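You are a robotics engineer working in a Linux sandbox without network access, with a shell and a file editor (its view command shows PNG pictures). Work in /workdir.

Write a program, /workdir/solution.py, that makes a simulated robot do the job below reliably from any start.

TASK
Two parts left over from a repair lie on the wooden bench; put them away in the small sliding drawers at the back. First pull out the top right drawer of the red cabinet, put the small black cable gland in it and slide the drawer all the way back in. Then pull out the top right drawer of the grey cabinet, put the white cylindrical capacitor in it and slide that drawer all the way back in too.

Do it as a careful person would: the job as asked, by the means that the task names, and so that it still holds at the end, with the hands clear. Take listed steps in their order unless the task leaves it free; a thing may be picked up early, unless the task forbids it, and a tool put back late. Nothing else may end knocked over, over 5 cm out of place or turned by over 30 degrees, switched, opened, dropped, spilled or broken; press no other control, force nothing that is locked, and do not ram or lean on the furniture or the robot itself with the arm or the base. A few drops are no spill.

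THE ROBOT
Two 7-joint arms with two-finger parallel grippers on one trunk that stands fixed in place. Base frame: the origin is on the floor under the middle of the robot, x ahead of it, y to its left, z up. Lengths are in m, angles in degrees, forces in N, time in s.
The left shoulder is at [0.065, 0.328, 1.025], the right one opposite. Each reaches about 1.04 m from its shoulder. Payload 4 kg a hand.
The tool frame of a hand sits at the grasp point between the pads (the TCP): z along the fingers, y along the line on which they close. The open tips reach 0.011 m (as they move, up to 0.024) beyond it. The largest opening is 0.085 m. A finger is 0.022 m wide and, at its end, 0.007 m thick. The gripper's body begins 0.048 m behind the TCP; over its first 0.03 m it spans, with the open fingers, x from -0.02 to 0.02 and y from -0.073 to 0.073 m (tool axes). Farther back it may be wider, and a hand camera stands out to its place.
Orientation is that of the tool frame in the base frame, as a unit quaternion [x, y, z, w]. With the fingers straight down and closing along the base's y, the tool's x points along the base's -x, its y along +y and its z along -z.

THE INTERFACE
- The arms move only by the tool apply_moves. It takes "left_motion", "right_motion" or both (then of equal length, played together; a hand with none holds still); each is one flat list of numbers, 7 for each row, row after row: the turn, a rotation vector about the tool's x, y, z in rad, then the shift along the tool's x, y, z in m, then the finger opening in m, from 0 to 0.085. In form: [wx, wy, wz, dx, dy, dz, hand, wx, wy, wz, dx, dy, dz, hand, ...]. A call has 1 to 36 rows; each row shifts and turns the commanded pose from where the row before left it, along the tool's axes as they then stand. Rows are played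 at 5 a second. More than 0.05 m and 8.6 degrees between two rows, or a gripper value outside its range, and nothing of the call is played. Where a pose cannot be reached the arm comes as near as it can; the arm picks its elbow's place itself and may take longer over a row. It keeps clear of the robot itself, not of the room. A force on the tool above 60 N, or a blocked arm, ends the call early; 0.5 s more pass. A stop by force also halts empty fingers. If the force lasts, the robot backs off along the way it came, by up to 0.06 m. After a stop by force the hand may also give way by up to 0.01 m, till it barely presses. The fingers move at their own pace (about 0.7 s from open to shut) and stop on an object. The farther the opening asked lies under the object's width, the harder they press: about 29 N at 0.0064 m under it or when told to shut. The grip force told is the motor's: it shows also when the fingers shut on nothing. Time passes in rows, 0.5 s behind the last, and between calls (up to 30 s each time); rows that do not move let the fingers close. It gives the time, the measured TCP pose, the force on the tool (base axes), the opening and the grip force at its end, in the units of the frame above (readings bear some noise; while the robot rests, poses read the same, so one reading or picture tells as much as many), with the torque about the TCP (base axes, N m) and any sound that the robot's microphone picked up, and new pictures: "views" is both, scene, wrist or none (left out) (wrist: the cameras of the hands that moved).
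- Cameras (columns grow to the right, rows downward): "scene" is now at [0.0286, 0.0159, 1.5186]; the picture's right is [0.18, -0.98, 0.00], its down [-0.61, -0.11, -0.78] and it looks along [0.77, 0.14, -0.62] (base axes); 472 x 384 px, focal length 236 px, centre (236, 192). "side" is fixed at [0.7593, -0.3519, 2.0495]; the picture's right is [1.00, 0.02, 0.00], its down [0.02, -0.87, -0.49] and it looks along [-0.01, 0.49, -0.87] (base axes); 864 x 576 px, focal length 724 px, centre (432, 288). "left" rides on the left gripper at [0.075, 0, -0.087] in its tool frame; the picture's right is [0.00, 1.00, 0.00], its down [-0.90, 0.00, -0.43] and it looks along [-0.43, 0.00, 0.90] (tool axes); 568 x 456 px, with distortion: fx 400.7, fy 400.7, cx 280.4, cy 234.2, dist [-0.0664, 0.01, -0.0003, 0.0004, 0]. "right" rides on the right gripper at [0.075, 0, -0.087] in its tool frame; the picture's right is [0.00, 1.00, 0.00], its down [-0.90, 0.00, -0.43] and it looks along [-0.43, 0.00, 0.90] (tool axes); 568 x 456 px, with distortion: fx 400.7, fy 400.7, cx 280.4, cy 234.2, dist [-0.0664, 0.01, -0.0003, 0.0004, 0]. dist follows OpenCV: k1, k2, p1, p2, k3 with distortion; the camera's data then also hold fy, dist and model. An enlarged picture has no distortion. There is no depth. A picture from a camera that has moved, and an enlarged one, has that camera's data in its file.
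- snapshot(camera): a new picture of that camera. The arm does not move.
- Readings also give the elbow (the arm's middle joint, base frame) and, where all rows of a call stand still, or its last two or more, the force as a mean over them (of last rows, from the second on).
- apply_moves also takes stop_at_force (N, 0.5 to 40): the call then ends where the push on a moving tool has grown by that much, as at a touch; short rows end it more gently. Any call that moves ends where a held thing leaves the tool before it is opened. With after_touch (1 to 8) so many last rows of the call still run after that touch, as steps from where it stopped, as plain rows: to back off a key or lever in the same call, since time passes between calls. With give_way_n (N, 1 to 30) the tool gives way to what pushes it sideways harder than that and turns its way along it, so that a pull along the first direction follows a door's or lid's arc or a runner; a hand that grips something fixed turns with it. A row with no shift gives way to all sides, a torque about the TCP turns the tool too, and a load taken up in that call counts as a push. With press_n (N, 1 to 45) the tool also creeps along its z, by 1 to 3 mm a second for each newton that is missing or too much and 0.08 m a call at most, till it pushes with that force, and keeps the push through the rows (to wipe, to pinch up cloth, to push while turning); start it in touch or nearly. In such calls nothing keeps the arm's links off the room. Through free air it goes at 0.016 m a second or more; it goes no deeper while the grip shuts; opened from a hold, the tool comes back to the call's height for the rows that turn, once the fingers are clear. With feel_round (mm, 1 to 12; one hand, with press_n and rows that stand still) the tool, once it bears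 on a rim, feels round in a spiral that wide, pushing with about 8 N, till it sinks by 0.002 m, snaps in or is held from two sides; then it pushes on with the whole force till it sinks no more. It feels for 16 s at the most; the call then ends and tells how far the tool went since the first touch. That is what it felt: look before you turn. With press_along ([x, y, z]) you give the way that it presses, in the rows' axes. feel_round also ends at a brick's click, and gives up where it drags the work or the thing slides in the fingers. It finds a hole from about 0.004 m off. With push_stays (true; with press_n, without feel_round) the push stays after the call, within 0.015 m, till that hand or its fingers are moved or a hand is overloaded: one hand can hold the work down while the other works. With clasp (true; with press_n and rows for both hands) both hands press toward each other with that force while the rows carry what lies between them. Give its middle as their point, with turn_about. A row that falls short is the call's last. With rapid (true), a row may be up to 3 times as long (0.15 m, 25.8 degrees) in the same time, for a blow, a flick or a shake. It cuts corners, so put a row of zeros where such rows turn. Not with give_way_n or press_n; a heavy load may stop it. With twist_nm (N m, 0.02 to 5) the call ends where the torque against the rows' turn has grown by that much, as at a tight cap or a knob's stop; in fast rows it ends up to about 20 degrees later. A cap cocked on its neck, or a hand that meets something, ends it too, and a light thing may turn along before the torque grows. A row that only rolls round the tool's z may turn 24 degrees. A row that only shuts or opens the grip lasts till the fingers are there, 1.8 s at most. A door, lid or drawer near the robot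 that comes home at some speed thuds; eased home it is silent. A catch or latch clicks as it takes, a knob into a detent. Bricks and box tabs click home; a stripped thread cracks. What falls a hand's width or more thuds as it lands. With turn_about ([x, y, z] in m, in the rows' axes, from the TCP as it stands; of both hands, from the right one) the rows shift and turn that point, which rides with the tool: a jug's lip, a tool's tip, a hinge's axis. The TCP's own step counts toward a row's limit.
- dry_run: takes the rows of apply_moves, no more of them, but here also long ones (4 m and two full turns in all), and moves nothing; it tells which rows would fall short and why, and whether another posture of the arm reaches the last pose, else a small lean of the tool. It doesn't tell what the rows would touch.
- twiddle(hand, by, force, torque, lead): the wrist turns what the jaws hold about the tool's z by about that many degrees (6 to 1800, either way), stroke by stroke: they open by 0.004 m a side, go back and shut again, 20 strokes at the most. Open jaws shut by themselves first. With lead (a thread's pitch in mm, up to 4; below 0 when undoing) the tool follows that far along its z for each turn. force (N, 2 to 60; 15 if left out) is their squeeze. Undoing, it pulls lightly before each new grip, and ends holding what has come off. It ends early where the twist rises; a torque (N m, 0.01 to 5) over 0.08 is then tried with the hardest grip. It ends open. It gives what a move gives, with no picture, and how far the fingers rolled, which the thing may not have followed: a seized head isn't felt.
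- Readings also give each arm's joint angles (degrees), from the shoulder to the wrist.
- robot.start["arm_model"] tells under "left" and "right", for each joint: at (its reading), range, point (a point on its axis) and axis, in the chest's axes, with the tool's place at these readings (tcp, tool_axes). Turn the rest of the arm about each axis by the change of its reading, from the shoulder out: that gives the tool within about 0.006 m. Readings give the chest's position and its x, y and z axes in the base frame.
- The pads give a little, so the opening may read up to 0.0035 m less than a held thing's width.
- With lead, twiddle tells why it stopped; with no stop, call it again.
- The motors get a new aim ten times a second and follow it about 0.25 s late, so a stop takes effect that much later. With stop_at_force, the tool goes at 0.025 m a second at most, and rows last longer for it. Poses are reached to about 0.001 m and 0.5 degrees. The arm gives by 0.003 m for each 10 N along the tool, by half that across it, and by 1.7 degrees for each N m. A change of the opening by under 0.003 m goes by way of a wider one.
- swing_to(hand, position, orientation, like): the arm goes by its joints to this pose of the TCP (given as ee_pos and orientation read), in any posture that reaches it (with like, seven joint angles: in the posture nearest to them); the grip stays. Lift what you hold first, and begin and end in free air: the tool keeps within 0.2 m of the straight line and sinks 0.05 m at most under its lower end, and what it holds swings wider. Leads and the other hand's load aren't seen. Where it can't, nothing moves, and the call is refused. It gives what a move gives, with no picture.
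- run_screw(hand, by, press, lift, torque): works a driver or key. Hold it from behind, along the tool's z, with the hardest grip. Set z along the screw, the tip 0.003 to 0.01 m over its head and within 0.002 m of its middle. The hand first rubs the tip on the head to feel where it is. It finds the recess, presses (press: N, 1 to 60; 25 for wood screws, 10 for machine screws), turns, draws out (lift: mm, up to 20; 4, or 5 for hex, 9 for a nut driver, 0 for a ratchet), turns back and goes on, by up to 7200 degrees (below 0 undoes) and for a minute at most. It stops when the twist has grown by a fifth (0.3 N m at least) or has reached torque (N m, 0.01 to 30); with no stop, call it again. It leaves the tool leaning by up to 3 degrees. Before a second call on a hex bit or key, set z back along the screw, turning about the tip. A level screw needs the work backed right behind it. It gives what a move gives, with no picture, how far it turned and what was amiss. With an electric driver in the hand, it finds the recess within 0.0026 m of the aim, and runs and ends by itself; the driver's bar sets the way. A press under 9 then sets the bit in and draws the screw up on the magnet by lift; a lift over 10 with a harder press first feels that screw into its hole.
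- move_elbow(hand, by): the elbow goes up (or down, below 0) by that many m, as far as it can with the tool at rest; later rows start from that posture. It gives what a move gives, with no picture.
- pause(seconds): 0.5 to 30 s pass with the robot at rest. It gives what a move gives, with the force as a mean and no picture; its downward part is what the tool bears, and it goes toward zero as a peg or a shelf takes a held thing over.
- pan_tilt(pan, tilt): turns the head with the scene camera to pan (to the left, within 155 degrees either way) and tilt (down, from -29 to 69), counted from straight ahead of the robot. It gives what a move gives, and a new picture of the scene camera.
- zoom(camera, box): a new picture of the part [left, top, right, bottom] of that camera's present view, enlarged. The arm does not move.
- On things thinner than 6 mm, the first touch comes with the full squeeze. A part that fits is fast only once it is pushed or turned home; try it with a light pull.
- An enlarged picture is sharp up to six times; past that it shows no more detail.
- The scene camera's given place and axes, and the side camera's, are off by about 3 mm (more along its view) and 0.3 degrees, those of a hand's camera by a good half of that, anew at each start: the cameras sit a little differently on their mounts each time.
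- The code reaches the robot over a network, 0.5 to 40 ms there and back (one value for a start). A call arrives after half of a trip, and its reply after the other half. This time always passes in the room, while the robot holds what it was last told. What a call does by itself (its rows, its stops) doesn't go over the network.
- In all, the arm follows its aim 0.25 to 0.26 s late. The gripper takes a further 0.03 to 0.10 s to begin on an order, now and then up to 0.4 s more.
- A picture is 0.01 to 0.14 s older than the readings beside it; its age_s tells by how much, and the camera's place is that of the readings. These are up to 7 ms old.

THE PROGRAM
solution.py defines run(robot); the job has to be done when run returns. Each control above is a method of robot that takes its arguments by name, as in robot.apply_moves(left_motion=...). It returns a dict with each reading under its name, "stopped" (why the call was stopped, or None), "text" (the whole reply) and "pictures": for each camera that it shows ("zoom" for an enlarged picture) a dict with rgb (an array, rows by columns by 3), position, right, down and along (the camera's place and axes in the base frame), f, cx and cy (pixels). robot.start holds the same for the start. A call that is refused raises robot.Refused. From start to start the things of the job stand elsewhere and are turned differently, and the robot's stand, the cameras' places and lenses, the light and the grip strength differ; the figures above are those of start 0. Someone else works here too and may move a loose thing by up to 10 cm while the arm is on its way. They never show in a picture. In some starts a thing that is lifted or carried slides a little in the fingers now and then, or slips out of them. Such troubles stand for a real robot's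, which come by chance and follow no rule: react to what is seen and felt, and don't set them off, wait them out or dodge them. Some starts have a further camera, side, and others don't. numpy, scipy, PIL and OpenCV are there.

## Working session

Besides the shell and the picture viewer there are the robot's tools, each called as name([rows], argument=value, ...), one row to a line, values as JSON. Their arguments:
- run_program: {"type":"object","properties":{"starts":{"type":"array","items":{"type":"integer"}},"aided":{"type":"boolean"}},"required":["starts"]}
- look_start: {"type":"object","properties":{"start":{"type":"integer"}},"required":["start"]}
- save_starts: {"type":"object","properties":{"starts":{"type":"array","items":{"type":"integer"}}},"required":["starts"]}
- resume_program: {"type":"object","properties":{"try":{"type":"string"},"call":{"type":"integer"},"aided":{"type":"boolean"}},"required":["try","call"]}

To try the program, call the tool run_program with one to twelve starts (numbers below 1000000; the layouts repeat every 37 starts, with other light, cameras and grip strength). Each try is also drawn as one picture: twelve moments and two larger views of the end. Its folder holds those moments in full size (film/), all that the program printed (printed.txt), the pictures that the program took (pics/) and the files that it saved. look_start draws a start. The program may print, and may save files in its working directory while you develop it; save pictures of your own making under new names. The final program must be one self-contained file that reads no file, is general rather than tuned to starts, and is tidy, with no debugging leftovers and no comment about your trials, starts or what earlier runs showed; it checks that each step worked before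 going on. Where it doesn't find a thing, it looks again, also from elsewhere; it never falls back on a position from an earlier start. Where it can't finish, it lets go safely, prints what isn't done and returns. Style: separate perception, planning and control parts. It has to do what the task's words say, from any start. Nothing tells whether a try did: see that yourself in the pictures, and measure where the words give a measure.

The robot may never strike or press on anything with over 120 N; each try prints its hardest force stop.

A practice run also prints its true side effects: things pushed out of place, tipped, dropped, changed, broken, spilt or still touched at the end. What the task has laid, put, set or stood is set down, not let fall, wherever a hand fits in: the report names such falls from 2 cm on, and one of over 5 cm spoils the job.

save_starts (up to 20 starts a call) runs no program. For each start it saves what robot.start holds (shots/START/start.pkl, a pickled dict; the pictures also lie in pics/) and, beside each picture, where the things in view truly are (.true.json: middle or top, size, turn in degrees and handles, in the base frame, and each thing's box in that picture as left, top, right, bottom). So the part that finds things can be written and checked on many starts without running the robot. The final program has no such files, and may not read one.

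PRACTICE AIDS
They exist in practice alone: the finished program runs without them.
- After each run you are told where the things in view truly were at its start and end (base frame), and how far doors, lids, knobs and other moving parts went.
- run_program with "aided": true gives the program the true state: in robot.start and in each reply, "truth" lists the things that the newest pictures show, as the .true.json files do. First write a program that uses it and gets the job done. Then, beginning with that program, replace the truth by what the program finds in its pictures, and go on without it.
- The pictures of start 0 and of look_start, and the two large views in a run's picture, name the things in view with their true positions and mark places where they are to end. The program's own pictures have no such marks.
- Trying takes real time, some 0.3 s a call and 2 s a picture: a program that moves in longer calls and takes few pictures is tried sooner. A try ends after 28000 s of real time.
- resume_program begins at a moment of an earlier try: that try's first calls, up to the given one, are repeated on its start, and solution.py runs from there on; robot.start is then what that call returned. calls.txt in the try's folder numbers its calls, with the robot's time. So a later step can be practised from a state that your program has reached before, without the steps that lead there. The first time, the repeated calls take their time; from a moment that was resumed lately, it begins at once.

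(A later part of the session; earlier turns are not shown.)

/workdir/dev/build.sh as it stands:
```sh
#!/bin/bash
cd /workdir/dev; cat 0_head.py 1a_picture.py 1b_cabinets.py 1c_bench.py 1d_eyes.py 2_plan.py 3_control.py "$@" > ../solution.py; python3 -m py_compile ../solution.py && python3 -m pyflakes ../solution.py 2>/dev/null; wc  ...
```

```bash
cd /workdir; dev/build.sh; sed -n 1,460p solution.py
```

```text
1645 ../solution.py
"""Puts a cable gland and a capacitor away in the top right drawers of two small-parts cabinets.

Lengths are in metres, angles in degrees, forces in newtons; places are in the robot's base frame.
The file has four parts: the things' shapes, perception, planning and control.
"""
from contextlib import suppress
from dataclasses import dataclass, replace
from functools import partial
from itertools import cycle, product

import cv2
import numpy as np
from scipy import ndimage
from scipy.optimize import minimize
from scipy.spatial.transform import Rotation

# ======================================================================================
# Shapes of the things and of the hand
# ======================================================================================

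UP = np.array([0.0, 0.0, 1.0])
SIDES = ("left", "right")
STANDING, LYING, UPSIDE_DOWN = 1, 0, -1
RIM_POINTS = 20

# A cabinet holds 4 x 4 drawers. Heights count from the bench, depths from the cabinet's front.
CABINET_WIDTH, CABINET_HEIGHT, CABINET_DEPTH = 0.40, 0.30, 0.16
COLUMN_PITCH, ROW_PITCH = 0.097, 0.073
FRONT_WIDTH, FRONT_BOTTOM, FRONT_TOP, FRONT_RECESS = 0.087, 0.010, 0.075, 0.002
FRONT_SHADOW = 0.006        # where the dark line under a front begins, seen from above
TOP_DRAWER_FLOOR = 0.231
# A drawer. Heights count from its floor.
DRAWER_TRAVEL, DRAWER_WIDTH, DRAWER_RIM = 0.125, 0.083, 0.060
TAB_HEIGHT, TAB_WIDTH, TAB_LENGTH = 0.032, 0.056, 0.020

FINGER_HALF_WIDTH = 0.011
FULL_OPENING = 0.085
HAND_CAMERA = np.array([0.075, 0, -0.087])
# Balls that cover the wrist and the half-open hand: x, y, z in the tool frame, and radius.
HAND_BALLS = np.array(
    [[0, 0, z, 0.050] for z in (-0.26, -0.21, -0.16)]
    + [[0, 0, -0.105, 0.042], [0.085, 0, -0.095, 0.026], [-0.040, 0, -0.095, 0.028]]
    + [[x, s * y, z, r] for s in (-1, 1) for x, y, z, r in (
        (0.060, 0.025, -0.150, 0.028), (0, 0.052, -0.072, 0.026),
        (0, 0.048, -0.032, 0.024), (0, 0.038, 0.005, 0.014))])


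class Trouble(Exception):
    """A step did not work out."""


def heading(azimuth):
    a = np.radians(azimuth)
    return np.array([np.cos(a), np.sin(a), 0.0])


def azimuth_of(vector):
    return float(np.degrees(np.arctan2(vector[1], vector[0])))


def unit(vectors):
    return vectors / np.maximum(np.linalg.norm(vectors, axis=-1, keepdims=True), 1e-9)


def tool_axes(azimuth, tilt):
    """The tool's axes with the fingers tilted from straight down toward azimuth, camera ahead."""
    ahead, t = heading(azimuth), np.radians(tilt)
    x, z = ahead * np.cos(t) + UP * np.sin(t), ahead * np.sin(t) - UP * np.cos(t)
    return np.column_stack([x, np.cross(z, x), z])


def tip_reach(opening):
    """How far the finger tips stand beyond the TCP at this opening."""
    return float(np.sqrt(0.0575 ** 2 - (opening / 2 - 0.0055) ** 2) - 0.033)


@dataclass(frozen=True)
class Frame:
    """An upright frame on a cabinet's front: x into the cabinet, y to the left, z up."""
    origin: np.ndarray
    yaw: float

    @property
    def axes(self):
        return np.array([heading(self.yaw), heading(self.yaw + 90), UP])

    def place(self, local):
        return self.origin + np.asarray(local, float) @ self.axes

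    def local(self, place):
        return (np.asarray(place, float) - self.origin) @ self.axes.T

    def moved(self, shift, turn=0.0):
        return Frame(self.place(shift), self.yaw + turn)


@dataclass(frozen=True)
class Part:
    """A round part. Distances count along its axis from its foot."""
    name: str
    dark: bool              # the tone of its last piece
    shiny_foot: bool        # its end face mirrors the wood
    pieces: tuple           # each from a (distance, radius) to another
    middle: float           # its centre of mass
    dip: float              # how its axis slopes down when it lies
    hold_standing: float    # how high the pads take it when it stands
    holds_lying: tuple      # and where they may take it when it lies
    widths: tuple           # least and greatest opening at which it is properly held
    must_lie: bool          # too tall to stand in a drawer

    @property
    def radius(self):
        return self.pieces[0][0][1]

    @property
    def length(self):
        return self.pieces[-1][1][0]

    @property
    def alike_at_both_ends(self):
        return len(self.pieces) == 1

    def standing_at(self, spot):
        return Sighting(self, np.array(spot), UP)

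    def upside_down_at(self, spot):
        return Sighting(self, spot + self.length * UP, -UP)

    def lying_at(self, spot, azimuth):
        dip = np.radians(self.dip)
        axis = heading(azimuth) * np.cos(dip) - UP * np.sin(dip)
        height = self.pieces[-1][1][1] + (self.length - self.middle) * np.sin(dip)
        return Sighting(self, spot + height * UP - self.middle * axis, axis)


GLAND = Part("cable gland", dark=True, shiny_foot=True,
             pieces=(((0, 0.0113), (0.009, 0.0113)), ((0.009, 0.0073), (0.034, 0.0053))),
             middle=0.013, dip=12, hold_standing=0.025, holds_lying=(0.006,), widths=(0.008, 0.028), must_lie=False)
CAPACITOR = Part("capacitor", dark=False, shiny_foot=False, pieces=(((0, 0.0148), (0.054, 0.0148)),),
                 middle=0.027, dip=0, hold_standing=0.041, holds_lying=(0.014, 0.027, 0.040),
                 widths=(0.024, 0.034), must_lie=True)


@dataclass(frozen=True)
class Sighting:
    """Where a part is: the middle of its foot, and the direction of its axis from there."""
    part: Part
    foot: np.ndarray
    axis: np.ndarray
    match: float = 1.0

    @property
    def stance(self):
        return round(self.axis[2])

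    @property
    def centre(self):
        return self.along(self.part.middle)

    @property
    def holds(self):
        """How far from its foot the pads may take it."""
        part = self.part
        return {LYING: part.holds_lying, STANDING: [part.hold_standing],
                UPSIDE_DOWN: [part.length - part.hold_standing]}[self.stance]

    def along(self, distance):
        return self.foot + self.axis * distance

    def balls(self):
        """Centres and radii of balls that cover the part."""
        return [(self.along(share * self.part.length), self.part.radius) for share in (0.15, 0.5, 0.9)]

    def outline(self):
        """Points on the rims of the part's pieces, one piece after the other."""
        first = unit(np.cross(self.axis, [0.6, 0.5, 0.62]))
        turn = np.linspace(0, 2 * np.pi, RIM_POINTS, endpoint=False)[:, None]
        ring = np.cos(turn) * first + np.sin(turn) * np.cross(self.axis, first)
        return np.vstack([self.along(d) + r * ring for piece in self.part.pieces for d, r in piece])


# ======================================================================================
# Perception
# ======================================================================================

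# The grid on which the bench is mapped, in the frame of the red cabinet.
BENCH_CELL = 0.0125
BENCH_X = np.arange(-0.75, 0.001, BENCH_CELL)
BENCH_Y = np.arange(-1.2, 1.201, BENCH_CELL)
TALLEST_THING = 0.30
# How well an outline has to match a picture to count: of a pale part, and of a dark one.
LEAST_MATCH = (0.64, 0.43)


class Picture:
    """A picture with its camera. Pixel places count from the middle of the first pixel."""

    def __init__(self, data):
        self.rgb = np.asarray(data["rgb"], np.float32)
        self.height, self.width = self.rgb.shape[:2]
        self.position = np.array(data["position"], float)
        self.axes = np.array([data["right"], data["down"], data["along"]], float)
        self.focal = np.array([data["f"], data.get("fy", data["f"])], float)
        self.centre = np.array([data["cx"], data["cy"]], float) - 0.5
        self.distortion = np.array(data.get("dist", np.zeros(5)), float)

    def project(self, points):
        seen = (np.asarray(points, float) - self.position) @ self.axes.T
        x, y = np.moveaxis(np.clip(seen[..., :2] / np.maximum(seen[..., 2:], 1e-3), -2, 2), -1, 0)
        k1, k2, p1, p2, k3 = self.distortion
        r2 = x * x + y * y
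        gain = 1 + r2 * (k1 + r2 * (k2 + r2 * k3))
        bent = (x * gain + 2 * p1 * x * y + p2 * (r2 + 2 * x * x),
                y * gain + 2 * p2 * x * y + p1 * (r2 + 2 * y * y))
        return np.stack(bent, -1) * self.focal + self.centre

    def ray(self, pixels):
        flat = (np.asarray(pixels, float) - self.centre) / self.focal
        straight = cv2.undistortPoints(flat.reshape(-1, 1, 2), np.eye(3), self.distortion).reshape(flat.shape)
        return unit(straight @ self.axes[:2] + self.axes[2])

    def at_height(self, pixels, height):
        ray = self.ray(pixels)
        return self.position + ray * (height - self.position[2]) / np.minimum(ray[..., 2:], -0.05)

    def scale(self, point):
        """Pixels for each metre at this point."""
        return self.focal[0] / max((point - self.position) @ self.axes[2], 0.02)

    def shows(self, points, border=1):
        pixels = self.project(points)
        return np.all((pixels >= border) & (pixels < np.subtract([self.width, self.height], border + 1)), -1)

    def logs(self, blur):
        """The logarithms of the colours, in which a change of light is a plain offset."""
        return np.log(cv2.GaussianBlur(self.rgb, (0, 0), blur) + 6)

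    def sample(self, image, points):
        """The values of an image of this picture's size at a 2-D array of points."""
        pixels = self.project(points).astype(np.float32)
        return cv2.remap(image, pixels[..., 0], pixels[..., 1], cv2.INTER_LINEAR)

    def box_around(self, pixels, least_width=0):
        """A box of the picture's shape, inside it, that covers these pixels as far as it can."""
        pixels = np.reshape(pixels, (-1, 2))
        size = np.array([self.width, self.height], float)
        box = size * min(max(*(np.ptp(pixels, axis=0) / size), least_width / self.width), 1)
        corner = np.clip((pixels.min(0) + pixels.max(0) - box) / 2, 0, size - box)
        return [int(v) for v in (*corner, *(corner + box))]


def grid_points(*axes):
    return np.stack(np.meshgrid(*axes, indexing="ij"), -1)


def best_fit(score, spans, guesses=0):
    """The change with the highest score, and that score.

    The search sets out from no change and from the best of so many guesses within the spans.
    """
    starts = np.random.default_rng(0).uniform(-1, 1, (guesses, len(spans)))
    starts = [np.zeros(len(spans)), *sorted(starts, key=lambda x: -score(x * spans))[:4]]
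    simplex = np.vstack([np.zeros(len(spans)), 0.2 * np.eye(len(spans))])
    fits = [minimize(lambda x: -score(x * spans), start, method="Nelder-Mead",
                     options={"initial_simplex": start + simplex, "xatol": 0.01, "fatol": 1e-3})
            for start in starts]
    best = min(fits, key=lambda fit: fit.fun)
    return best.x * spans, -best.fun


def red_patches(picture):
    """The middles of the largest red patches, in pixels."""
    red, green, blue = np.moveaxis(picture.rgb + 5, -1, 0)
    mask = (red > 1.5 * green) & (red > 1.4 * blue) & (green - blue < 0.2 * (red - blue))
    mask = cv2.morphologyEx(mask.astype(np.uint8), cv2.MORPH_CLOSE, np.ones((9, 9)))
    boxes = sorted(cv2.connectedComponentsWithStats(mask)[2][1:], key=lambda box: -box[4])
    return [box[:2] + box[2:4] / 2 for box in boxes[:3] if box[4] > 200]


class CabinetView:
    """Fits the pattern of a cabinet's drawer fronts, which are lighter than their frame, to a picture."""

    CELL = 0.004

    def __init__(self, picture):
        self.picture = picture
        light = np.log(picture.rgb[..., 1] + 10)
        self.detail = np.clip(cv2.GaussianBlur(light, (0, 0), 1.0) - cv2.GaussianBlur(light, (0, 0), 6), -0.2, 0.2)
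        self.light = cv2.GaussianBlur(light, (0, 0), 0.8)
        _, y, z = np.moveaxis(self.front(0, 0), -1, 0)
        fronts = ((np.abs(y % COLUMN_PITCH - COLUMN_PITCH / 2) < FRONT_WIDTH / 2) & (np.abs(y) < 2 * COLUMN_PITCH)
                  & ((z - FRONT_BOTTOM) % ROW_PITCH < FRONT_TOP - FRONT_BOTTOM) & (z > FRONT_BOTTOM))
        self.pattern = cv2.GaussianBlur(fronts.astype(np.float32), (0, 0), 0.7)

    def front(self, wider, taller):
        """A grid of points on a cabinet's front, and so many cells beyond it."""
        y = self.CELL * np.arange(-wider, round(CABINET_WIDTH / self.CELL) + wider + 1) - CABINET_WIDTH / 2
        z = self.CELL * np.arange(-taller, round(CABINET_HEIGHT / self.CELL) + taller + 1)
        return grid_points([FRONT_RECESS], y, z)[0]

    def slide(self, cabinet, across, up):
        """The best match within these distances in the plane of a cabinet's front, and its place."""
        margins = np.round(np.array([across, up]) / self.CELL).astype(int)
        points = cabinet.place(self.front(*margins))
        flat = self.picture.sample(self.detail, points)
        match = cv2.matchTemplate(flat, self.pattern, cv2.TM_CCOEFF_NORMED)
        shift = (np.unravel_index(match.argmax(), match.shape) - margins) * self.CELL
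        return float(match.max()), cabinet.moved((0, *shift))

    def search(self, ray):
        """The best match for a cabinet somewhere along a ray from the camera, and its place."""
        middles = self.picture.position + np.outer(np.geomspace(0.6, 1.6, 26), ray)
        guesses = [Frame(middle - CABINET_HEIGHT / 2 * UP, azimuth_of(ray) + turn)
                   for middle in middles for turn in range(-42, 43, 6)]
        return max((self.slide(guess, 0.11, 0.18) for guess in guesses), key=lambda found: found[0])

    def refine(self, cabinet):
        """The cabinet's frame with the drawers' edges laid on those in the picture."""
        along = np.linspace(0.15, 0.85, 6)
        sides = [(s * FRONT_WIDTH / 2, FRONT_BOTTOM + t * (FRONT_TOP - FRONT_BOTTOM), s, 0)
                 for s in (-1, 1) for t in along]
        bottoms = [((t - 0.5) * FRONT_WIDTH, FRONT_SHADOW, 0, -1) for t in along]
        edges = np.array([(FRONT_RECESS, y + column * COLUMN_PITCH, z + row * ROW_PITCH, 0, out_y, out_z)
                          for y, z, out_y, out_z in sides + bottoms
                          for column in (-1.5, -0.5, 0.5, 1.5) for row in range(4)])
        edges = edges[self.picture.shows(cabinet.place(edges[:, :3]), 12)]
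        if len(edges) < 80:
            raise Trouble("too little of the cabinet is in view")
        sight = unit(cabinet.place(edges[:, :3].mean(0)) - self.picture.position)
        ways = np.array([cabinet.axes[1], UP, sight])

        def shifted(change):
            return Frame(cabinet.origin + change[:3] @ ways, cabinet.yaw + change[3])

        def contrast(change):
            inside, gap = self.picture.sample(self.light, shifted(change).place(pairs))
            return np.tanh((inside - gap) / 0.2).mean()

        pairs = np.array([edges[:, :3] + outward * edges[:, 3:] for outward in (-0.003, 0.0012)])
        return shifted(best_fit(contrast, np.array([0.008, 0.010, 0.02, 1.5]), 600)[0])

    def frame_shade(self, cabinet):
        """The colour of the upright bars between the drawers, as a share of that of the drawers' fronts."""
        z = np.add.outer(ROW_PITCH * np.arange(4), np.linspace(FRONT_BOTTOM + 0.012, FRONT_TOP - 0.012, 5)).ravel()
        bars, fronts = (self.picture.sample(self.picture.rgb, cabinet.place(grid_points([0], COLUMN_PITCH * y, z)[0]))
                        for y in (np.arange(-1, 2), np.arange(-1.5, 2)))
        return np.percentile(bars, 30, (0, 1)) / (np.median(fronts, (0, 1)) + 1)


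def ramp(values, low, high):
    return np.clip((values - low) / (high - low), 0, 1)


def smooth(image, sigma):
    """A wide Gaussian blur, made on a smaller copy."""
    shrink = min(4 / sigma, 1)
    small = cv2.resize(image, None, fx=shrink, fy=shrink, interpolation=cv2.INTER_AREA)
    return cv2.resize(cv2.GaussianBlur(small, (0, 0), sigma * shrink), image.shape[1::-1])


def silhouettes(pixels, count, shape):
    """A mask for each of count convex pieces, whose points come one piece after the other."""
    masks = np.zeros((count, *shape), np.uint8)
    for mask, piece in zip(masks, np.split(pixels, count)):
        hull = cv2.convexHull(np.round(16 * piece).astype(np.int32))
        cv2.fillConvexPoly(mask, hull, 255, cv2.LINE_AA, shift=4)
    return masks / np.float32(255)


def overlap(first, second):
    return float(np.minimum(first, second).sum() / (np.maximum(first, second).sum() + 1e-6))


class BenchView:
    """A picture of the bench, in which things show by how they differ from the wood round them.

    Given an earlier view from the same place, a thing that has come since also shows by its shade.
    """

    def __init__(self, picture, row, earlier=None):
        self.picture, self.row, self.level = picture, row, row.origin[2]
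        self.scale = picture.scale(picture.at_height(picture.centre, self.level))
        logs = picture.logs(0.7)
        light, warmth = logs[..., 0], logs[..., 0] - logs[..., 2]
        woody = (warmth > 0.25) & (logs[..., 1] > logs[..., 2])
        if woody.mean() < 0.02:
            woody[:] = True
        woody &= (warmth > 0.6 * np.median(warmth[woody])) & (light > np.median(light[woody]) - 0.6)
        weight = woody.astype(np.float32) + 1e-4
        wood_light, wood_warmth = (
            (smooth(weight * layer, 0.03 * self.scale) + 0.01 * np.average(layer, weights=weight))
            / (smooth(weight, 0.03 * self.scale) + 0.01) for layer in (light, warmth))
        self.dark = ramp(wood_light - light, 0.45, 0.95)
        colourless = ramp(1 - warmth / np.maximum(wood_warmth, 0.2), 0.2, 0.55)
        self.black, self.pale = colourless * self.dark, colourless * ramp(light - wood_light, -0.6, -0.3)
        self.other = np.max([self.dark, colourless, ramp(warmth - wood_warmth, 0.35, 0.55)], 0)
        places = picture.at_height(grid_points(range(picture.height), range(picture.width))[..., ::-1], self.level)
        self.before_cabinets = np.float32(row.local(places)[..., 0] < -0.006)
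        self.new = np.zeros_like(light)
        if earlier:
            old_logs, old_pale = (earlier.picture.sample(layer, places)
                                  for layer in (earlier.picture.logs(1.5), earlier.pale))
            shade = (old_logs - picture.logs(1.5)).max(-1)
            self.new = ramp(shade - np.median(shade), 0.08, 0.25) * (1 - old_pale)

    def tone(self, part):
        return self.black if part.dark else self.pale

    def spots(self, part):
        """The places on the bench of the patches that are new, or most like the part in size and tone."""
        radius = part.pieces[-1][0][1] * self.scale
        spots = []
        for patches, others, count in ((self.tone(part), self.other, 3), (self.new, self.new, 2)):
            response = (smooth(patches * self.before_cabinets, 0.6 * radius)
                        - 1.5 * smooth(others * self.before_cabinets, 3 * radius))
            peaks = (response == ndimage.maximum_filter(response, int(4 * radius) + 1)) & (response > 0.05)
            pixels = np.argwhere(peaks)[np.argsort(-response[peaks]), ::-1]
            places = [self.picture.at_height(pixel, self.level + part.middle) - part.middle * UP for pixel in pixels]
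            spots += [place for place in places if BENCH_X[0] < self.row.local(place)[0] < 0][:count]
        return spots

    def ring_mean(self, layer, seen, inner, outer):
        """The mean of a layer on a ring round a sighting."""
        radii = np.linspace(inner, outer, 8)[:, None, None]
        turn = np.linspace(0, 2 * np.pi, 60, endpoint=False)[:, None]
        right, down, _ = self.picture.axes
        ring = seen.along(seen.part.length / 2) + radii * (np.cos(turn) * right + np.sin(turn) * down)
        return float(self.picture.sample(layer, ring).mean())

    def credit(self, seen):
        """What counts beside the outline: dark all round marks a piece of a larger thing; new shade, a part."""
        half = seen.part.length / 2
        new_within = self.ring_mean(self.new, seen, 0.2 * half, half)
        new_around, dark_around = (self.ring_mean(layer, seen, half + 0.008, half + 0.03)
                                   for layer in (self.new, self.dark * self.before_cabinets))
        return 2 * seen.part.dark * max(new_within - 2 * new_around, 0) - dark_around

    def matcher(self, part, spot, margin):
        """A function that tells how well a sighting near this spot, and a margin round it, match the picture."""
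        middle = spot + part.middle * UP
        scale, centre = self.picture.scale(middle), np.round(self.picture.project(middle))
        half = int(scale * (0.5 * part.length + 0.018))
        other, tone, counts = (cv2.getRectSubPix(layer, (2 * half + 1,) * 2, tuple(centre))
                               for layer in (self.other, self.tone(part), self.before_cabinets))

        def match(seen):
            rims = self.picture.project(seen.outline()) - centre + half
            masks = silhouettes(rims, len(part.pieces), other.shape)
            whole = masks.max(0)
            near = counts * (cv2.distanceTransform(np.uint8(whole < 0.5), cv2.DIST_L2, 3) < margin * scale)
            if part.shiny_foot and seen.axis @ (self.picture.position - seen.foot) < 0:
                masks[1:] *= 1 - masks[0]
                masks *= 1 - (1 - other) * silhouettes(rims[:RIM_POINTS], 1, other.shape)
            masks *= 0.3 + 0.7 * counts
            likeness = (overlap(other * near, masks.max(0)) + overlap(tone * near, masks[-1])) / 2
            return likeness * (1 - 0.7 * np.average(other, weights=near * (1 - whole) + 1e-6))
        return match

    def covered_by(self, balls):
        """The mask of the pixels that these balls hide."""
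```

```bash
cd /workdir; sed -n 460,900p solution.py
```

```text
        """The mask of the pixels that these balls hide."""
        mask = np.zeros(self.other.shape, bool)
        sphere = unit(grid_points(*[(-1, -0.4, 0.4, 1)] * 3).reshape(-1, 3))
        for centre, radius in balls:
            if (centre - self.picture.position) @ self.picture.axes[2] > 0.05:
                mask |= silhouettes(self.picture.project(centre + (radius + 0.015) * sphere), 1, mask.shape)[0] > 0
        return mask

    def large_things(self, within):
        """The mask of the things that are larger than the parts. Stains and glare have no dark in them."""
        size = int(0.06 * self.scale) | 1
        things = cv2.morphologyEx(((self.other > 0.6) & within).astype(np.uint8), cv2.MORPH_CLOSE,
                                  cv2.getStructuringElement(cv2.MORPH_ELLIPSE, (size, size)))
        labels, count = ndimage.label(things)
        solid = ndimage.sum(self.dark, labels, np.arange(count + 1)) > (0.03 * self.scale) ** 2
        return (things > 0) & solid[labels]

    def columns(self, mask, cells):
        """How high a column on each cell stays within a mask. It may have gaps, as bare metal mirrors the wood."""
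        tops = np.zeros(cells.shape[:2])
        for height in np.arange(0.005, TALLEST_THING, BENCH_CELL):
            filled = self.picture.sample(np.float32(mask), cells + height * UP) > 0.5
            tops[filled & (height < np.where(tops > 0, tops + 0.15, 0.03))] = height + BENCH_CELL
        return tops

    def heights(self, arm_balls, part_balls):
        """The least and the greatest height that things other than the parts may have on each cell of the bench.

        The two differ where a cell is out of view or behind an arm.
        """
        picture, arms = self.picture, self.covered_by(arm_balls)
        cells = self.row.place(grid_points(BENCH_X, BENCH_Y, [0])[:, :, 0])
        wood, visible = (picture.sample(np.float32(mask & ~arms), cells) > 0.5 for mask in (self.other < 0.5, True))
        on_bench = BENCH_X > BENCH_X[np.argmax(wood.sum(1) > 0.4 * visible.sum(1) + 5)] + 0.03
        near_view = cells[on_bench][picture.shows(cells[on_bench], -100)]
        if len(near_view) < 100:
            raise Trouble("the bench is not in view")
        top = silhouettes(picture.project(near_view), 1, arms.shape)[0] > 0.5
        things = self.large_things(top & ~arms & ~self.covered_by(part_balls))
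        least, greatest = (self.columns(mask, cells) for mask in (things, things | arms & top))
        greatest[~picture.shows(cells, 2) & on_bench[:, None]] = TALLEST_THING
        return least, greatest


def fit_part(views, part, spot, margin):
    """The part in each way that it can rest, laid on all these views at once near this spot."""
    matchers = [view.matcher(part, spot, margin) for view in views]
    ways = [(part.standing_at, [0.012, 0.012], 20), (part.lying_at, [0.012, 0.012, 180], 120)]
    if not part.alike_at_both_ends:
        ways.append((part.upside_down_at, [0.012, 0.012], 20))
    for resting_at, spans, guesses in ways:
        def placed(change):
            return resting_at(spot + [*change[:2], 0], *change[2:])

        change, match = best_fit(lambda change: np.mean([match(placed(change)) for match in matchers]),
                                 np.array(spans), guesses)
        if all(view.picture.shows(placed(change).outline()).all() for view in views):
            yield replace(placed(change), match=match)


def find_part(views, part, expected=None):
    """The sightings of the part that suit all these views. Where it is expected, less is asked of it."""
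    least = LEAST_MATCH[part.dark]
    fits = [replace(seen, match=seen.match + np.mean([view.credit(seen) for view in views]))
            for spot in views[0].spots(part) for seen in fit_part(views, part, spot, 0.012)]
    found = [seen for seen in fits if seen.match > least]
    if expected:
        spot = np.append(expected.centre[:2], views[0].level)
        found += [seen for seen in fit_part(views, part, spot, 0.006) if seen.match > 0.8 * least]
    return found


def best_first(sightings, likely_stance=None):
    """The sightings in order. Where the outline leaves the stance open, the likely one comes first."""
    return sorted(sightings, key=lambda seen: -seen.match - 0.12 * (seen.stance == likely_stance))


def distinct(sightings):
    """These sightings without those that are at the place of an earlier one."""
    return [seen for i, seen in enumerate(sightings)
            if all(np.linalg.norm(seen.centre - earlier.centre) > 0.04 for earlier in sightings[:i])]


def new_area_in_drawer(before, after, drawer):
    """How much of an open drawer's floor differs between two pictures from nearly the same place."""
    cell = 0.001
    inside = grid_points(np.arange(0.006 - DRAWER_TRAVEL, 0.035, cell),
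                         np.arange(-DRAWER_WIDTH / 2, DRAWER_WIDTH / 2, cell), [0.012])[:, :, 0]
    old, new = (picture.sample(picture.logs(1.5), drawer.place(inside)) for picture in (before, after))
    new -= np.median(new - old, (0, 1))
    play = np.ones((5, 5))
    change = np.maximum(new - cv2.dilate(old, play), cv2.erode(old, play) - new).max(-1)
    return ndimage.binary_opening(change > 0.08, np.ones((4, 4))).sum() * cell ** 2


def boxes_over(picture, places):
    """Few boxes, each a third as wide as the picture, that cover these places."""
    size = np.array([picture.width, picture.height]) / 3
    middles = (grid_points(*[np.linspace(0, 2, 13)] * 2).reshape(-1, 2) + 0.5) * size
    pixels = picture.project(places[picture.shows(places, 8)])
    covers = np.all(np.abs(pixels - middles[:, None]) < size / 2 - 8, -1)
    while covers.sum(1).max() > 3:
        best = covers.sum(1).argmax()
        yield tuple(picture.box_around(middles[best], size[0]))
        covers = covers[:, ~covers[best]]


class Eyes:
    """Aims the cameras, and finds the things in their pictures."""

    def __init__(self, body):
        self.body = body
        self.first_pan = body.readings["head pan, tilt"][0]
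        self.head = Picture(body.readings["pictures"]["scene"]).position
        self.first_scan = {}        # the first view of each piece of the bench, by its box

    def face(self, point):
        sight = unit(point - self.head)
        return self.body.turn_head(azimuth_of(sight), -np.degrees(np.arcsin(sight[2])))

    def close_up(self, points, least_width=0):
        wide = self.face(points.mean(0))
        return self.body.zoom("scene", wide.box_around(wide.project(points), least_width))

    def find_red_cabinet(self):
        for turn in (0, -40, 40, -90, 90):
            wide = self.body.turn_head(self.first_pan + turn, 36)
            for patch in red_patches(wide):
                view = CabinetView(self.body.zoom("scene", wide.box_around(patch, 0.8 * wide.focal[0])))
                match, cabinet = view.search(wide.ray(patch))
                if match > 0.45:
                    cabinet = view.refine(cabinet)
                    red, green, _ = view.frame_shade(cabinet)
                    if red > 1.4 * green:
                        return cabinet
        raise Trouble("the red cabinet is not in sight")

    def find_grey_cabinet(self, red):
        """Goes through the cabinets in line with the red one for that with a light, colourless frame."""
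        for slot in (1, -1, 2, -2):
            guess = red.moved((0, slot * (CABINET_WIDTH + 0.05), 0))
            view = CabinetView(self.close_up(guess.place(grid_points([0], (-0.3, 0.3), (-0.03, 0.33)).reshape(-1, 3))))
            match, cabinet = view.slide(guess, 0.12, 0.02)
            if match > 0.33:
                cabinet = view.refine(cabinet)
                shade = view.frame_shade(cabinet)
                if shade.min() > 0.38 and shade.max() < min(1.25 * shade.min(), 0.96):
                    return cabinet
        raise Trouble("the grey cabinet is not in sight")

    def check_cabinet(self, side, cabinet):
        """The cabinet's frame, as a hand's camera sees it from close by."""
        view = CabinetView(self.body.look(side))
        match, cabinet = max((view.slide(cabinet.moved((depth, 0, 0)), 0.028, 0.024)
                              for depth in np.linspace(-0.036, 0.036, 13)), key=lambda found: found[0])
        if match < 0.2:
            raise Trouble("the cabinet is not where it was seen")
        return view.refine(cabinet)

    def scan_bench(self, wide, row, places):
        """Enlarged pieces of the head's present view that cover these places."""
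        for box in list(self.first_scan) or boxes_over(wide, places):
            view = BenchView(self.body.zoom("scene", list(box)), row, self.first_scan.get(box))
            self.first_scan.setdefault(box, view)
            yield view

    def from_hand(self, side, row):
        return BenchView(self.body.look(side), row)
# ======================================================================================
# Planning
# ======================================================================================

TAB_TILT = 60                       # of the hand when it looks at a drawer and pulls it
STATION = (-0.18, 0.0, 0.12)        # where the hand waits before a drawer, in the drawer's frame
ABOVE_DRAWER = 0.145                # height of the TCP over the floor before it goes in
HOVER = 0.075                       # height over a grasp from which the hand looks at the part
PATH_MARGIN = 0.04
PLACE_TILTS = (35, 40, 45, 50, 55, 60, 65)
PICK_TILTS = (-15, -5, 5, 15, 25, 35, 45, 55)
IN_FULL_VIEW = np.array([-0.037, 0, 0.147])     # a place in the tool frame, straight before the camera
TOPPLING_LEAN = 38                  # a tall part let go at this lean comes to lie


def turns(axis, degrees):
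    return Rotation.from_rotvec(np.radians(degrees)[:, None] * axis).as_matrix()


class Kinematics:
    """One arm as a chain of shoulder, elbow and wrist. Postures are rows of 7 joint angles."""

    # The elbow's swivel from its highest place, and the signs of the shoulder's and wrist's bends.
    BRANCHES = np.array(list(product(np.arange(-60, 61, 12.0), (1, -1), (1, -1))))

    def __init__(self, model, chest_position, chest_axes):
        to_base = np.array(chest_axes, float)
        self.limits = np.array(model["range"], float)
        self.points = np.array(model["point"]) @ to_base + chest_position
        self.axes = np.array(model["axis"]) @ to_base
        self.tcp = np.array(model["tcp"]) @ to_base + chest_position
        self.tool = (np.array(model["tool_axes"]) @ to_base).T
        points, axes, tcp, tool = self.chain(-np.array([model["at"]], float))
        self.points, self.axes, self.tcp, self.tool = points[0], unit(axes[0]), tcp[0], tool[0]
        self.straight = self.tool[:, 2]
        along = (np.vstack([self.points[[1, 3, 5]], self.tcp]) - self.points[0]) @ self.straight
        self.shoulder = self.points[0] + along[0] * self.straight
        self.upper, self.fore, self.hand = np.diff(along)
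        self.hand_balls = HAND_BALLS

    def carry(self, held):
        """Counts a part, given in the tool frame, as a piece of the hand; None empties the hand."""
        load = [[*centre, radius] for centre, radius in held.balls()] if held else []
        self.hand_balls = np.vstack([HAND_BALLS, *load])

    def chain(self, postures):
        """The joints' points and axes, the TCP and the tool's axes for each posture."""
        turn = np.tile(np.eye(3), (len(postures), 1, 1))
        shift = np.zeros((len(postures), 3))
        points, axes = [], []
        for point, axis, angles in zip(self.points, self.axes, postures.T):
            points.append(turn @ point + shift)
            axes.append(turn @ axis)
            turn = turn @ turns(unit(axis), angles)
            shift = points[-1] - turn @ point
        return np.stack(points, 1), np.stack(axes, 1), turn @ self.tcp + shift, turn @ self.tool

    def balls(self, postures):
        """Centres and radii of balls that cover the arm: 3 + 5 on its links, then the hand's."""
        points, _, tcp, tool = self.chain(np.atleast_2d(postures))
        shoulder, elbow, wrist = points[:, 1], points[:, 3], points[:, 5]
        links = [shoulder + t * (elbow - shoulder) for t in (0.4, 0.6, 0.8)]
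        links += [elbow + t * (wrist - elbow) for t in (0, 0.25, 0.5, 0.75, 1)]
        hand = tcp[:, None] + np.einsum("nij,kj->nki", tool, self.hand_balls[:, :3])
        radii = np.r_[0.06, 0.065, 0.07, 0.075, 0.065, 0.055, 0.055, 0.06, self.hand_balls[:, 3]]
        return np.concatenate([np.stack(links, 1), hand], 1), radii

    def stretch(self, position, axes):
        """The distance from shoulder to wrist as a share of the greatest."""
        wrist = position - self.hand * axes[:, 2]
        return np.linalg.norm(wrist - self.shoulder) / (self.upper + self.fore)

    def solve(self, position, axes):
        """Postures for a tool pose, one for each row of BRANCHES."""
        wrists = np.tile(position - self.hand * axes[:, 2], (len(self.BRANCHES), 1))
        rough = self.solve_without_offsets(wrists, axes)
        return self.solve_without_offsets(wrists + position - self.chain(rough)[2], axes)

    def solve_without_offsets(self, wrists, axes):
        swivel, shoulder_sign, wrist_sign = self.BRANCHES.T
        line = wrists - self.shoulder
        span, way = np.linalg.norm(line, axis=1, keepdims=True), unit(line)
        cos = np.clip((self.upper ** 2 + span ** 2 - self.fore ** 2) / (2 * self.upper * span), -1, 1)
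        outward = np.einsum("nij,nj->ni", turns(way, swivel), unit(UP - way * way[:, 2:]))
        upper = cos * way + np.sqrt(1 - cos ** 2) * outward
        aims = (upper, unit(line - self.upper * upper), np.tile(axes[:, 2], (len(line), 1)))
        frame, angles = np.tile(np.eye(3), (len(line), 1, 1)), []
        for joint, aim, sign in zip((0, 2, 4), aims, (shoulder_sign, np.ones(len(line)), wrist_sign)):
            local = np.einsum("nji,nj->ni", frame, aim)
            bend = sign[:, None] * np.cross(self.axes[joint + 1], self.straight)
            roll = self.angle(bend, local, self.axes[joint])
            pitch = sign * np.degrees(np.arccos(np.clip(local @ self.straight, -1, 1)))
            frame = frame @ turns(self.axes[joint], roll) @ turns(self.axes[joint + 1], pitch)
            angles += [roll, pitch]
        local = np.einsum("nji,j->ni", frame, axes[:, 0])
        return np.column_stack(angles + [self.angle(self.tool[:, 0], local, self.axes[6])])

    @staticmethod
    def angle(start, end, axis):
        return np.degrees(np.arctan2(np.cross(start, end) @ axis, np.sum(start * end, -1)))

    def slack(self, postures):
        """How far each posture keeps from the joints' ends."""
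        return np.minimum(postures - self.limits[:, 0], self.limits[:, 1] - postures).min(-1)


def box_distance(points, low, high):
    beyond = np.maximum(np.subtract(low, points), np.subtract(points, high))
    return np.linalg.norm(np.maximum(beyond, 0), axis=-1) + np.minimum(beyond.max(-1), 0)


class Room:
    """What the arms have to keep clear of."""

    def __init__(self, level):
        self.level = level          # the hand and forearm stay above this height
        self.row = None             # a frame at the foot of the cabinets' front, as the head sees it
        self.front = None           # the same, as well as it is known
        self.open_drawers = {}
        self.heights = np.full((len(BENCH_X), len(BENCH_Y)), TALLEST_THING)
        self.clutter = None
        self.parts = {}

    def set_front(self, front):
        self.front, self.level = front, front.origin[2]

    def cells(self):
        return self.row.place(grid_points(BENCH_X, BENCH_Y, [0])[:, :, 0])

    def narrow_down(self, least, greatest, shoulders):
        """Takes in new bounds on the heights of the things on the bench."""
        self.heights = np.clip(self.heights, least, greatest)
        for shoulder in shoulders:
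            beside = np.linalg.norm((self.cells() - shoulder)[..., :2], axis=-1) < 0.19
            self.heights[beside] = least[beside]
        free = np.arange(0, 0.5, BENCH_CELL) >= ndimage.grey_opening(self.heights, (2, 2))[:, :, None]
        self.clutter = ndimage.distance_transform_edt(free) * BENCH_CELL - BENCH_CELL / 2

    def part_balls(self, ignored=None):
        return [ball for part, seen in self.parts.items() if part is not ignored for ball in seen.balls()]

    def to_things(self, points, ignored=None):
        """Distances from points to the loose things."""
        distance = np.full(points.shape[:-1], 1.0)
        if self.clutter is not None:
            cells = (self.row.local(points) - [BENCH_X[0], BENCH_Y[0], 0]) / BENCH_CELL
            distance = ndimage.map_coordinates(self.clutter, np.moveaxis(cells, -1, 0), order=1, cval=1.0)
        for centre, radius in self.part_balls(ignored):
            distance = np.minimum(distance, np.linalg.norm(points - centre, axis=-1) - radius)
        return distance

    def to_furniture(self, points):
        """Distances from points to the cabinets, the wall behind them and any open drawer."""
        if self.front is None:
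            return np.full(points.shape[:-1], 1.0)
        local = self.front.local(points)
        tabs = box_distance(local, (-TAB_LENGTH, -5, FRONT_BOTTOM + TAB_HEIGHT), (5, 5, CABINET_HEIGHT))
        fronts = box_distance(local, (0, -5, -5), (5, 5, CABINET_HEIGHT))
        distance = np.min([tabs, fronts, CABINET_DEPTH - local[..., 0]], 0)
        for drawer in self.open_drawers.values():
            low = (-DRAWER_TRAVEL - TAB_LENGTH, -FRONT_WIDTH / 2, 0)
            high = (0, FRONT_WIDTH / 2, DRAWER_RIM)
            distance = np.minimum(distance, box_distance(drawer.local(points), low, high))
        return distance


@dataclass(frozen=True)
class Grasp:
    side: str
    position: np.ndarray
    azimuth: float
    tilt: float
    held: Sighting          # the part in the tool frame
    widths: tuple           # least and greatest opening at which it is properly held
    slanted: bool = False   # the hand comes in along its fingers, not from above
    posture: np.ndarray = None

    @property
    def axes(self):
        return tool_axes(self.azimuth, self.tilt)

    @property
    def opening(self):
        """Of the fingers on their way down."""
        return min(self.widths[1] + 0.03, FULL_OPENING)

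    @property
    def part_in_room(self):
        return replace(self.held, foot=self.position + self.axes @ self.held.foot, axis=self.axes @ self.held.axis)

    def fits(self, gap):
        return self.widths[0] < gap < self.widths[1]

    def short_by(self, distance):
        return self.position + distance * (-self.axes[:, 2] if self.slanted else UP)

    def poses(self):
        return [(self.short_by(HOVER), self.axes), (self.position, self.axes)]


@dataclass(frozen=True)
class Release:
    """How a held part goes into a drawer: the hand's tilt and the TCP in the drawer's frame."""
    tilt: float
    spot: np.ndarray
    fall: float

    def poses(self, drawer):
        axes = tool_axes(drawer.yaw, self.tilt)
        above = (self.spot[0] - 0.025, 0, ABOVE_DRAWER)
        return [(drawer.place(above), axes), (drawer.place(self.spot), axes)]


def drawer_poses(drawer):
    """The station before a drawer, and the two ends of the pull."""
    axes = tool_axes(drawer.yaw, TAB_TILT)
    spots = (STATION, (STATION[0], 0, TAB_HEIGHT), (-0.02, 0, TAB_HEIGHT))
    return [(drawer.place(spot), axes) for spot in spots]


def grasp_at(side, seen, azimuth, tilt, hold, short=0.0):
    """The grasp that closes the pads' lowest corner on the part's axis, at hold from its foot, or short of it."""
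    part, axes = seen.part, tool_axes(azimuth, tilt)
    across = abs(seen.axis @ axes[:, 1]) > 0.2
    widths = (part.widths[0], part.length + 0.014) if across else part.widths
    pad = np.array([-0.006 * np.clip(tilt / 30, -1, 1), 0, tip_reach(part.widths[1]) - 0.0065])
    pad += short * heading(azimuth) @ axes
    held = replace(seen, foot=pad - hold * seen.axis @ axes, axis=seen.axis @ axes)
    return Grasp(side, seen.along(hold) - axes @ pad, azimuth, tilt, held, widths)


def adjusted(grasp, expected, seen):
    """The grasp carried over to a newer sighting of its part, or None if the two differ too much."""
    period, turn = 180 if seen.part.alike_at_both_ends else 360, 0.0
    if seen.stance == LYING:
        turn = (azimuth_of(seen.axis) - azimuth_of(expected.axis) + period / 2) % period - period / 2
    if seen.stance != expected.stance or np.linalg.norm(seen.centre - expected.centre) > 0.02 or abs(turn) > 20:
        return None
    position = Frame(seen.centre, turn).place(grasp.position - expected.centre)
    return replace(grasp, position=position, azimuth=grasp.azimuth + turn)


def release_for(held, tilt):
    """Where to let go of a held part at this tilt, or None if it would not come to rest well.

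    The finger linkage is wider than the drawer, so its rim limits how deep the hand goes.
    """
    part, axes = held.part, tool_axes(0, tilt)
    hung = replace(held, foot=axes @ held.foot, axis=axes @ held.axis)
    outline = hung.outline()
    lean = np.degrees(np.arccos(abs(hung.axis[2])))
    if abs(held.axis[1]) > 0.2 or part.must_lie and lean < TOPPLING_LEAN:
        return None
    height = max(0.0535 + (tilt - 45) * 0.00042, -outline[:, 2].min())
    depth = min(-0.060, -0.022 - outline[:, 0].max())
    if depth < -0.080 or depth + outline[:, 0].min() < 0.015 - DRAWER_TRAVEL:
        return None
    resting = part.middle if lean < 25 and hung.axis[2] > 0 else part.radius
    return Release(tilt, np.array([depth, 0, height]), height + hung.centre[2] - resting)


class Planner:
    """Chooses hands, grasps, postures and paths that keep clear of the room and the robot."""

    def __init__(self, start, room):
        self.room = room
        self.chest = np.array(start["chest position"])
        self.arms = {side: Kinematics(start["arm_model"][side], self.chest, start["chest axes"])
                     for side in SIDES}
        self.postures = {side: np.array(start[side + "_joint angles"]) for side in SIDES}

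    def clearance(self, side, postures, part=None, working=False, alone=False):
        """The arm's least distance from anything but the part that it goes for, for each posture.
```

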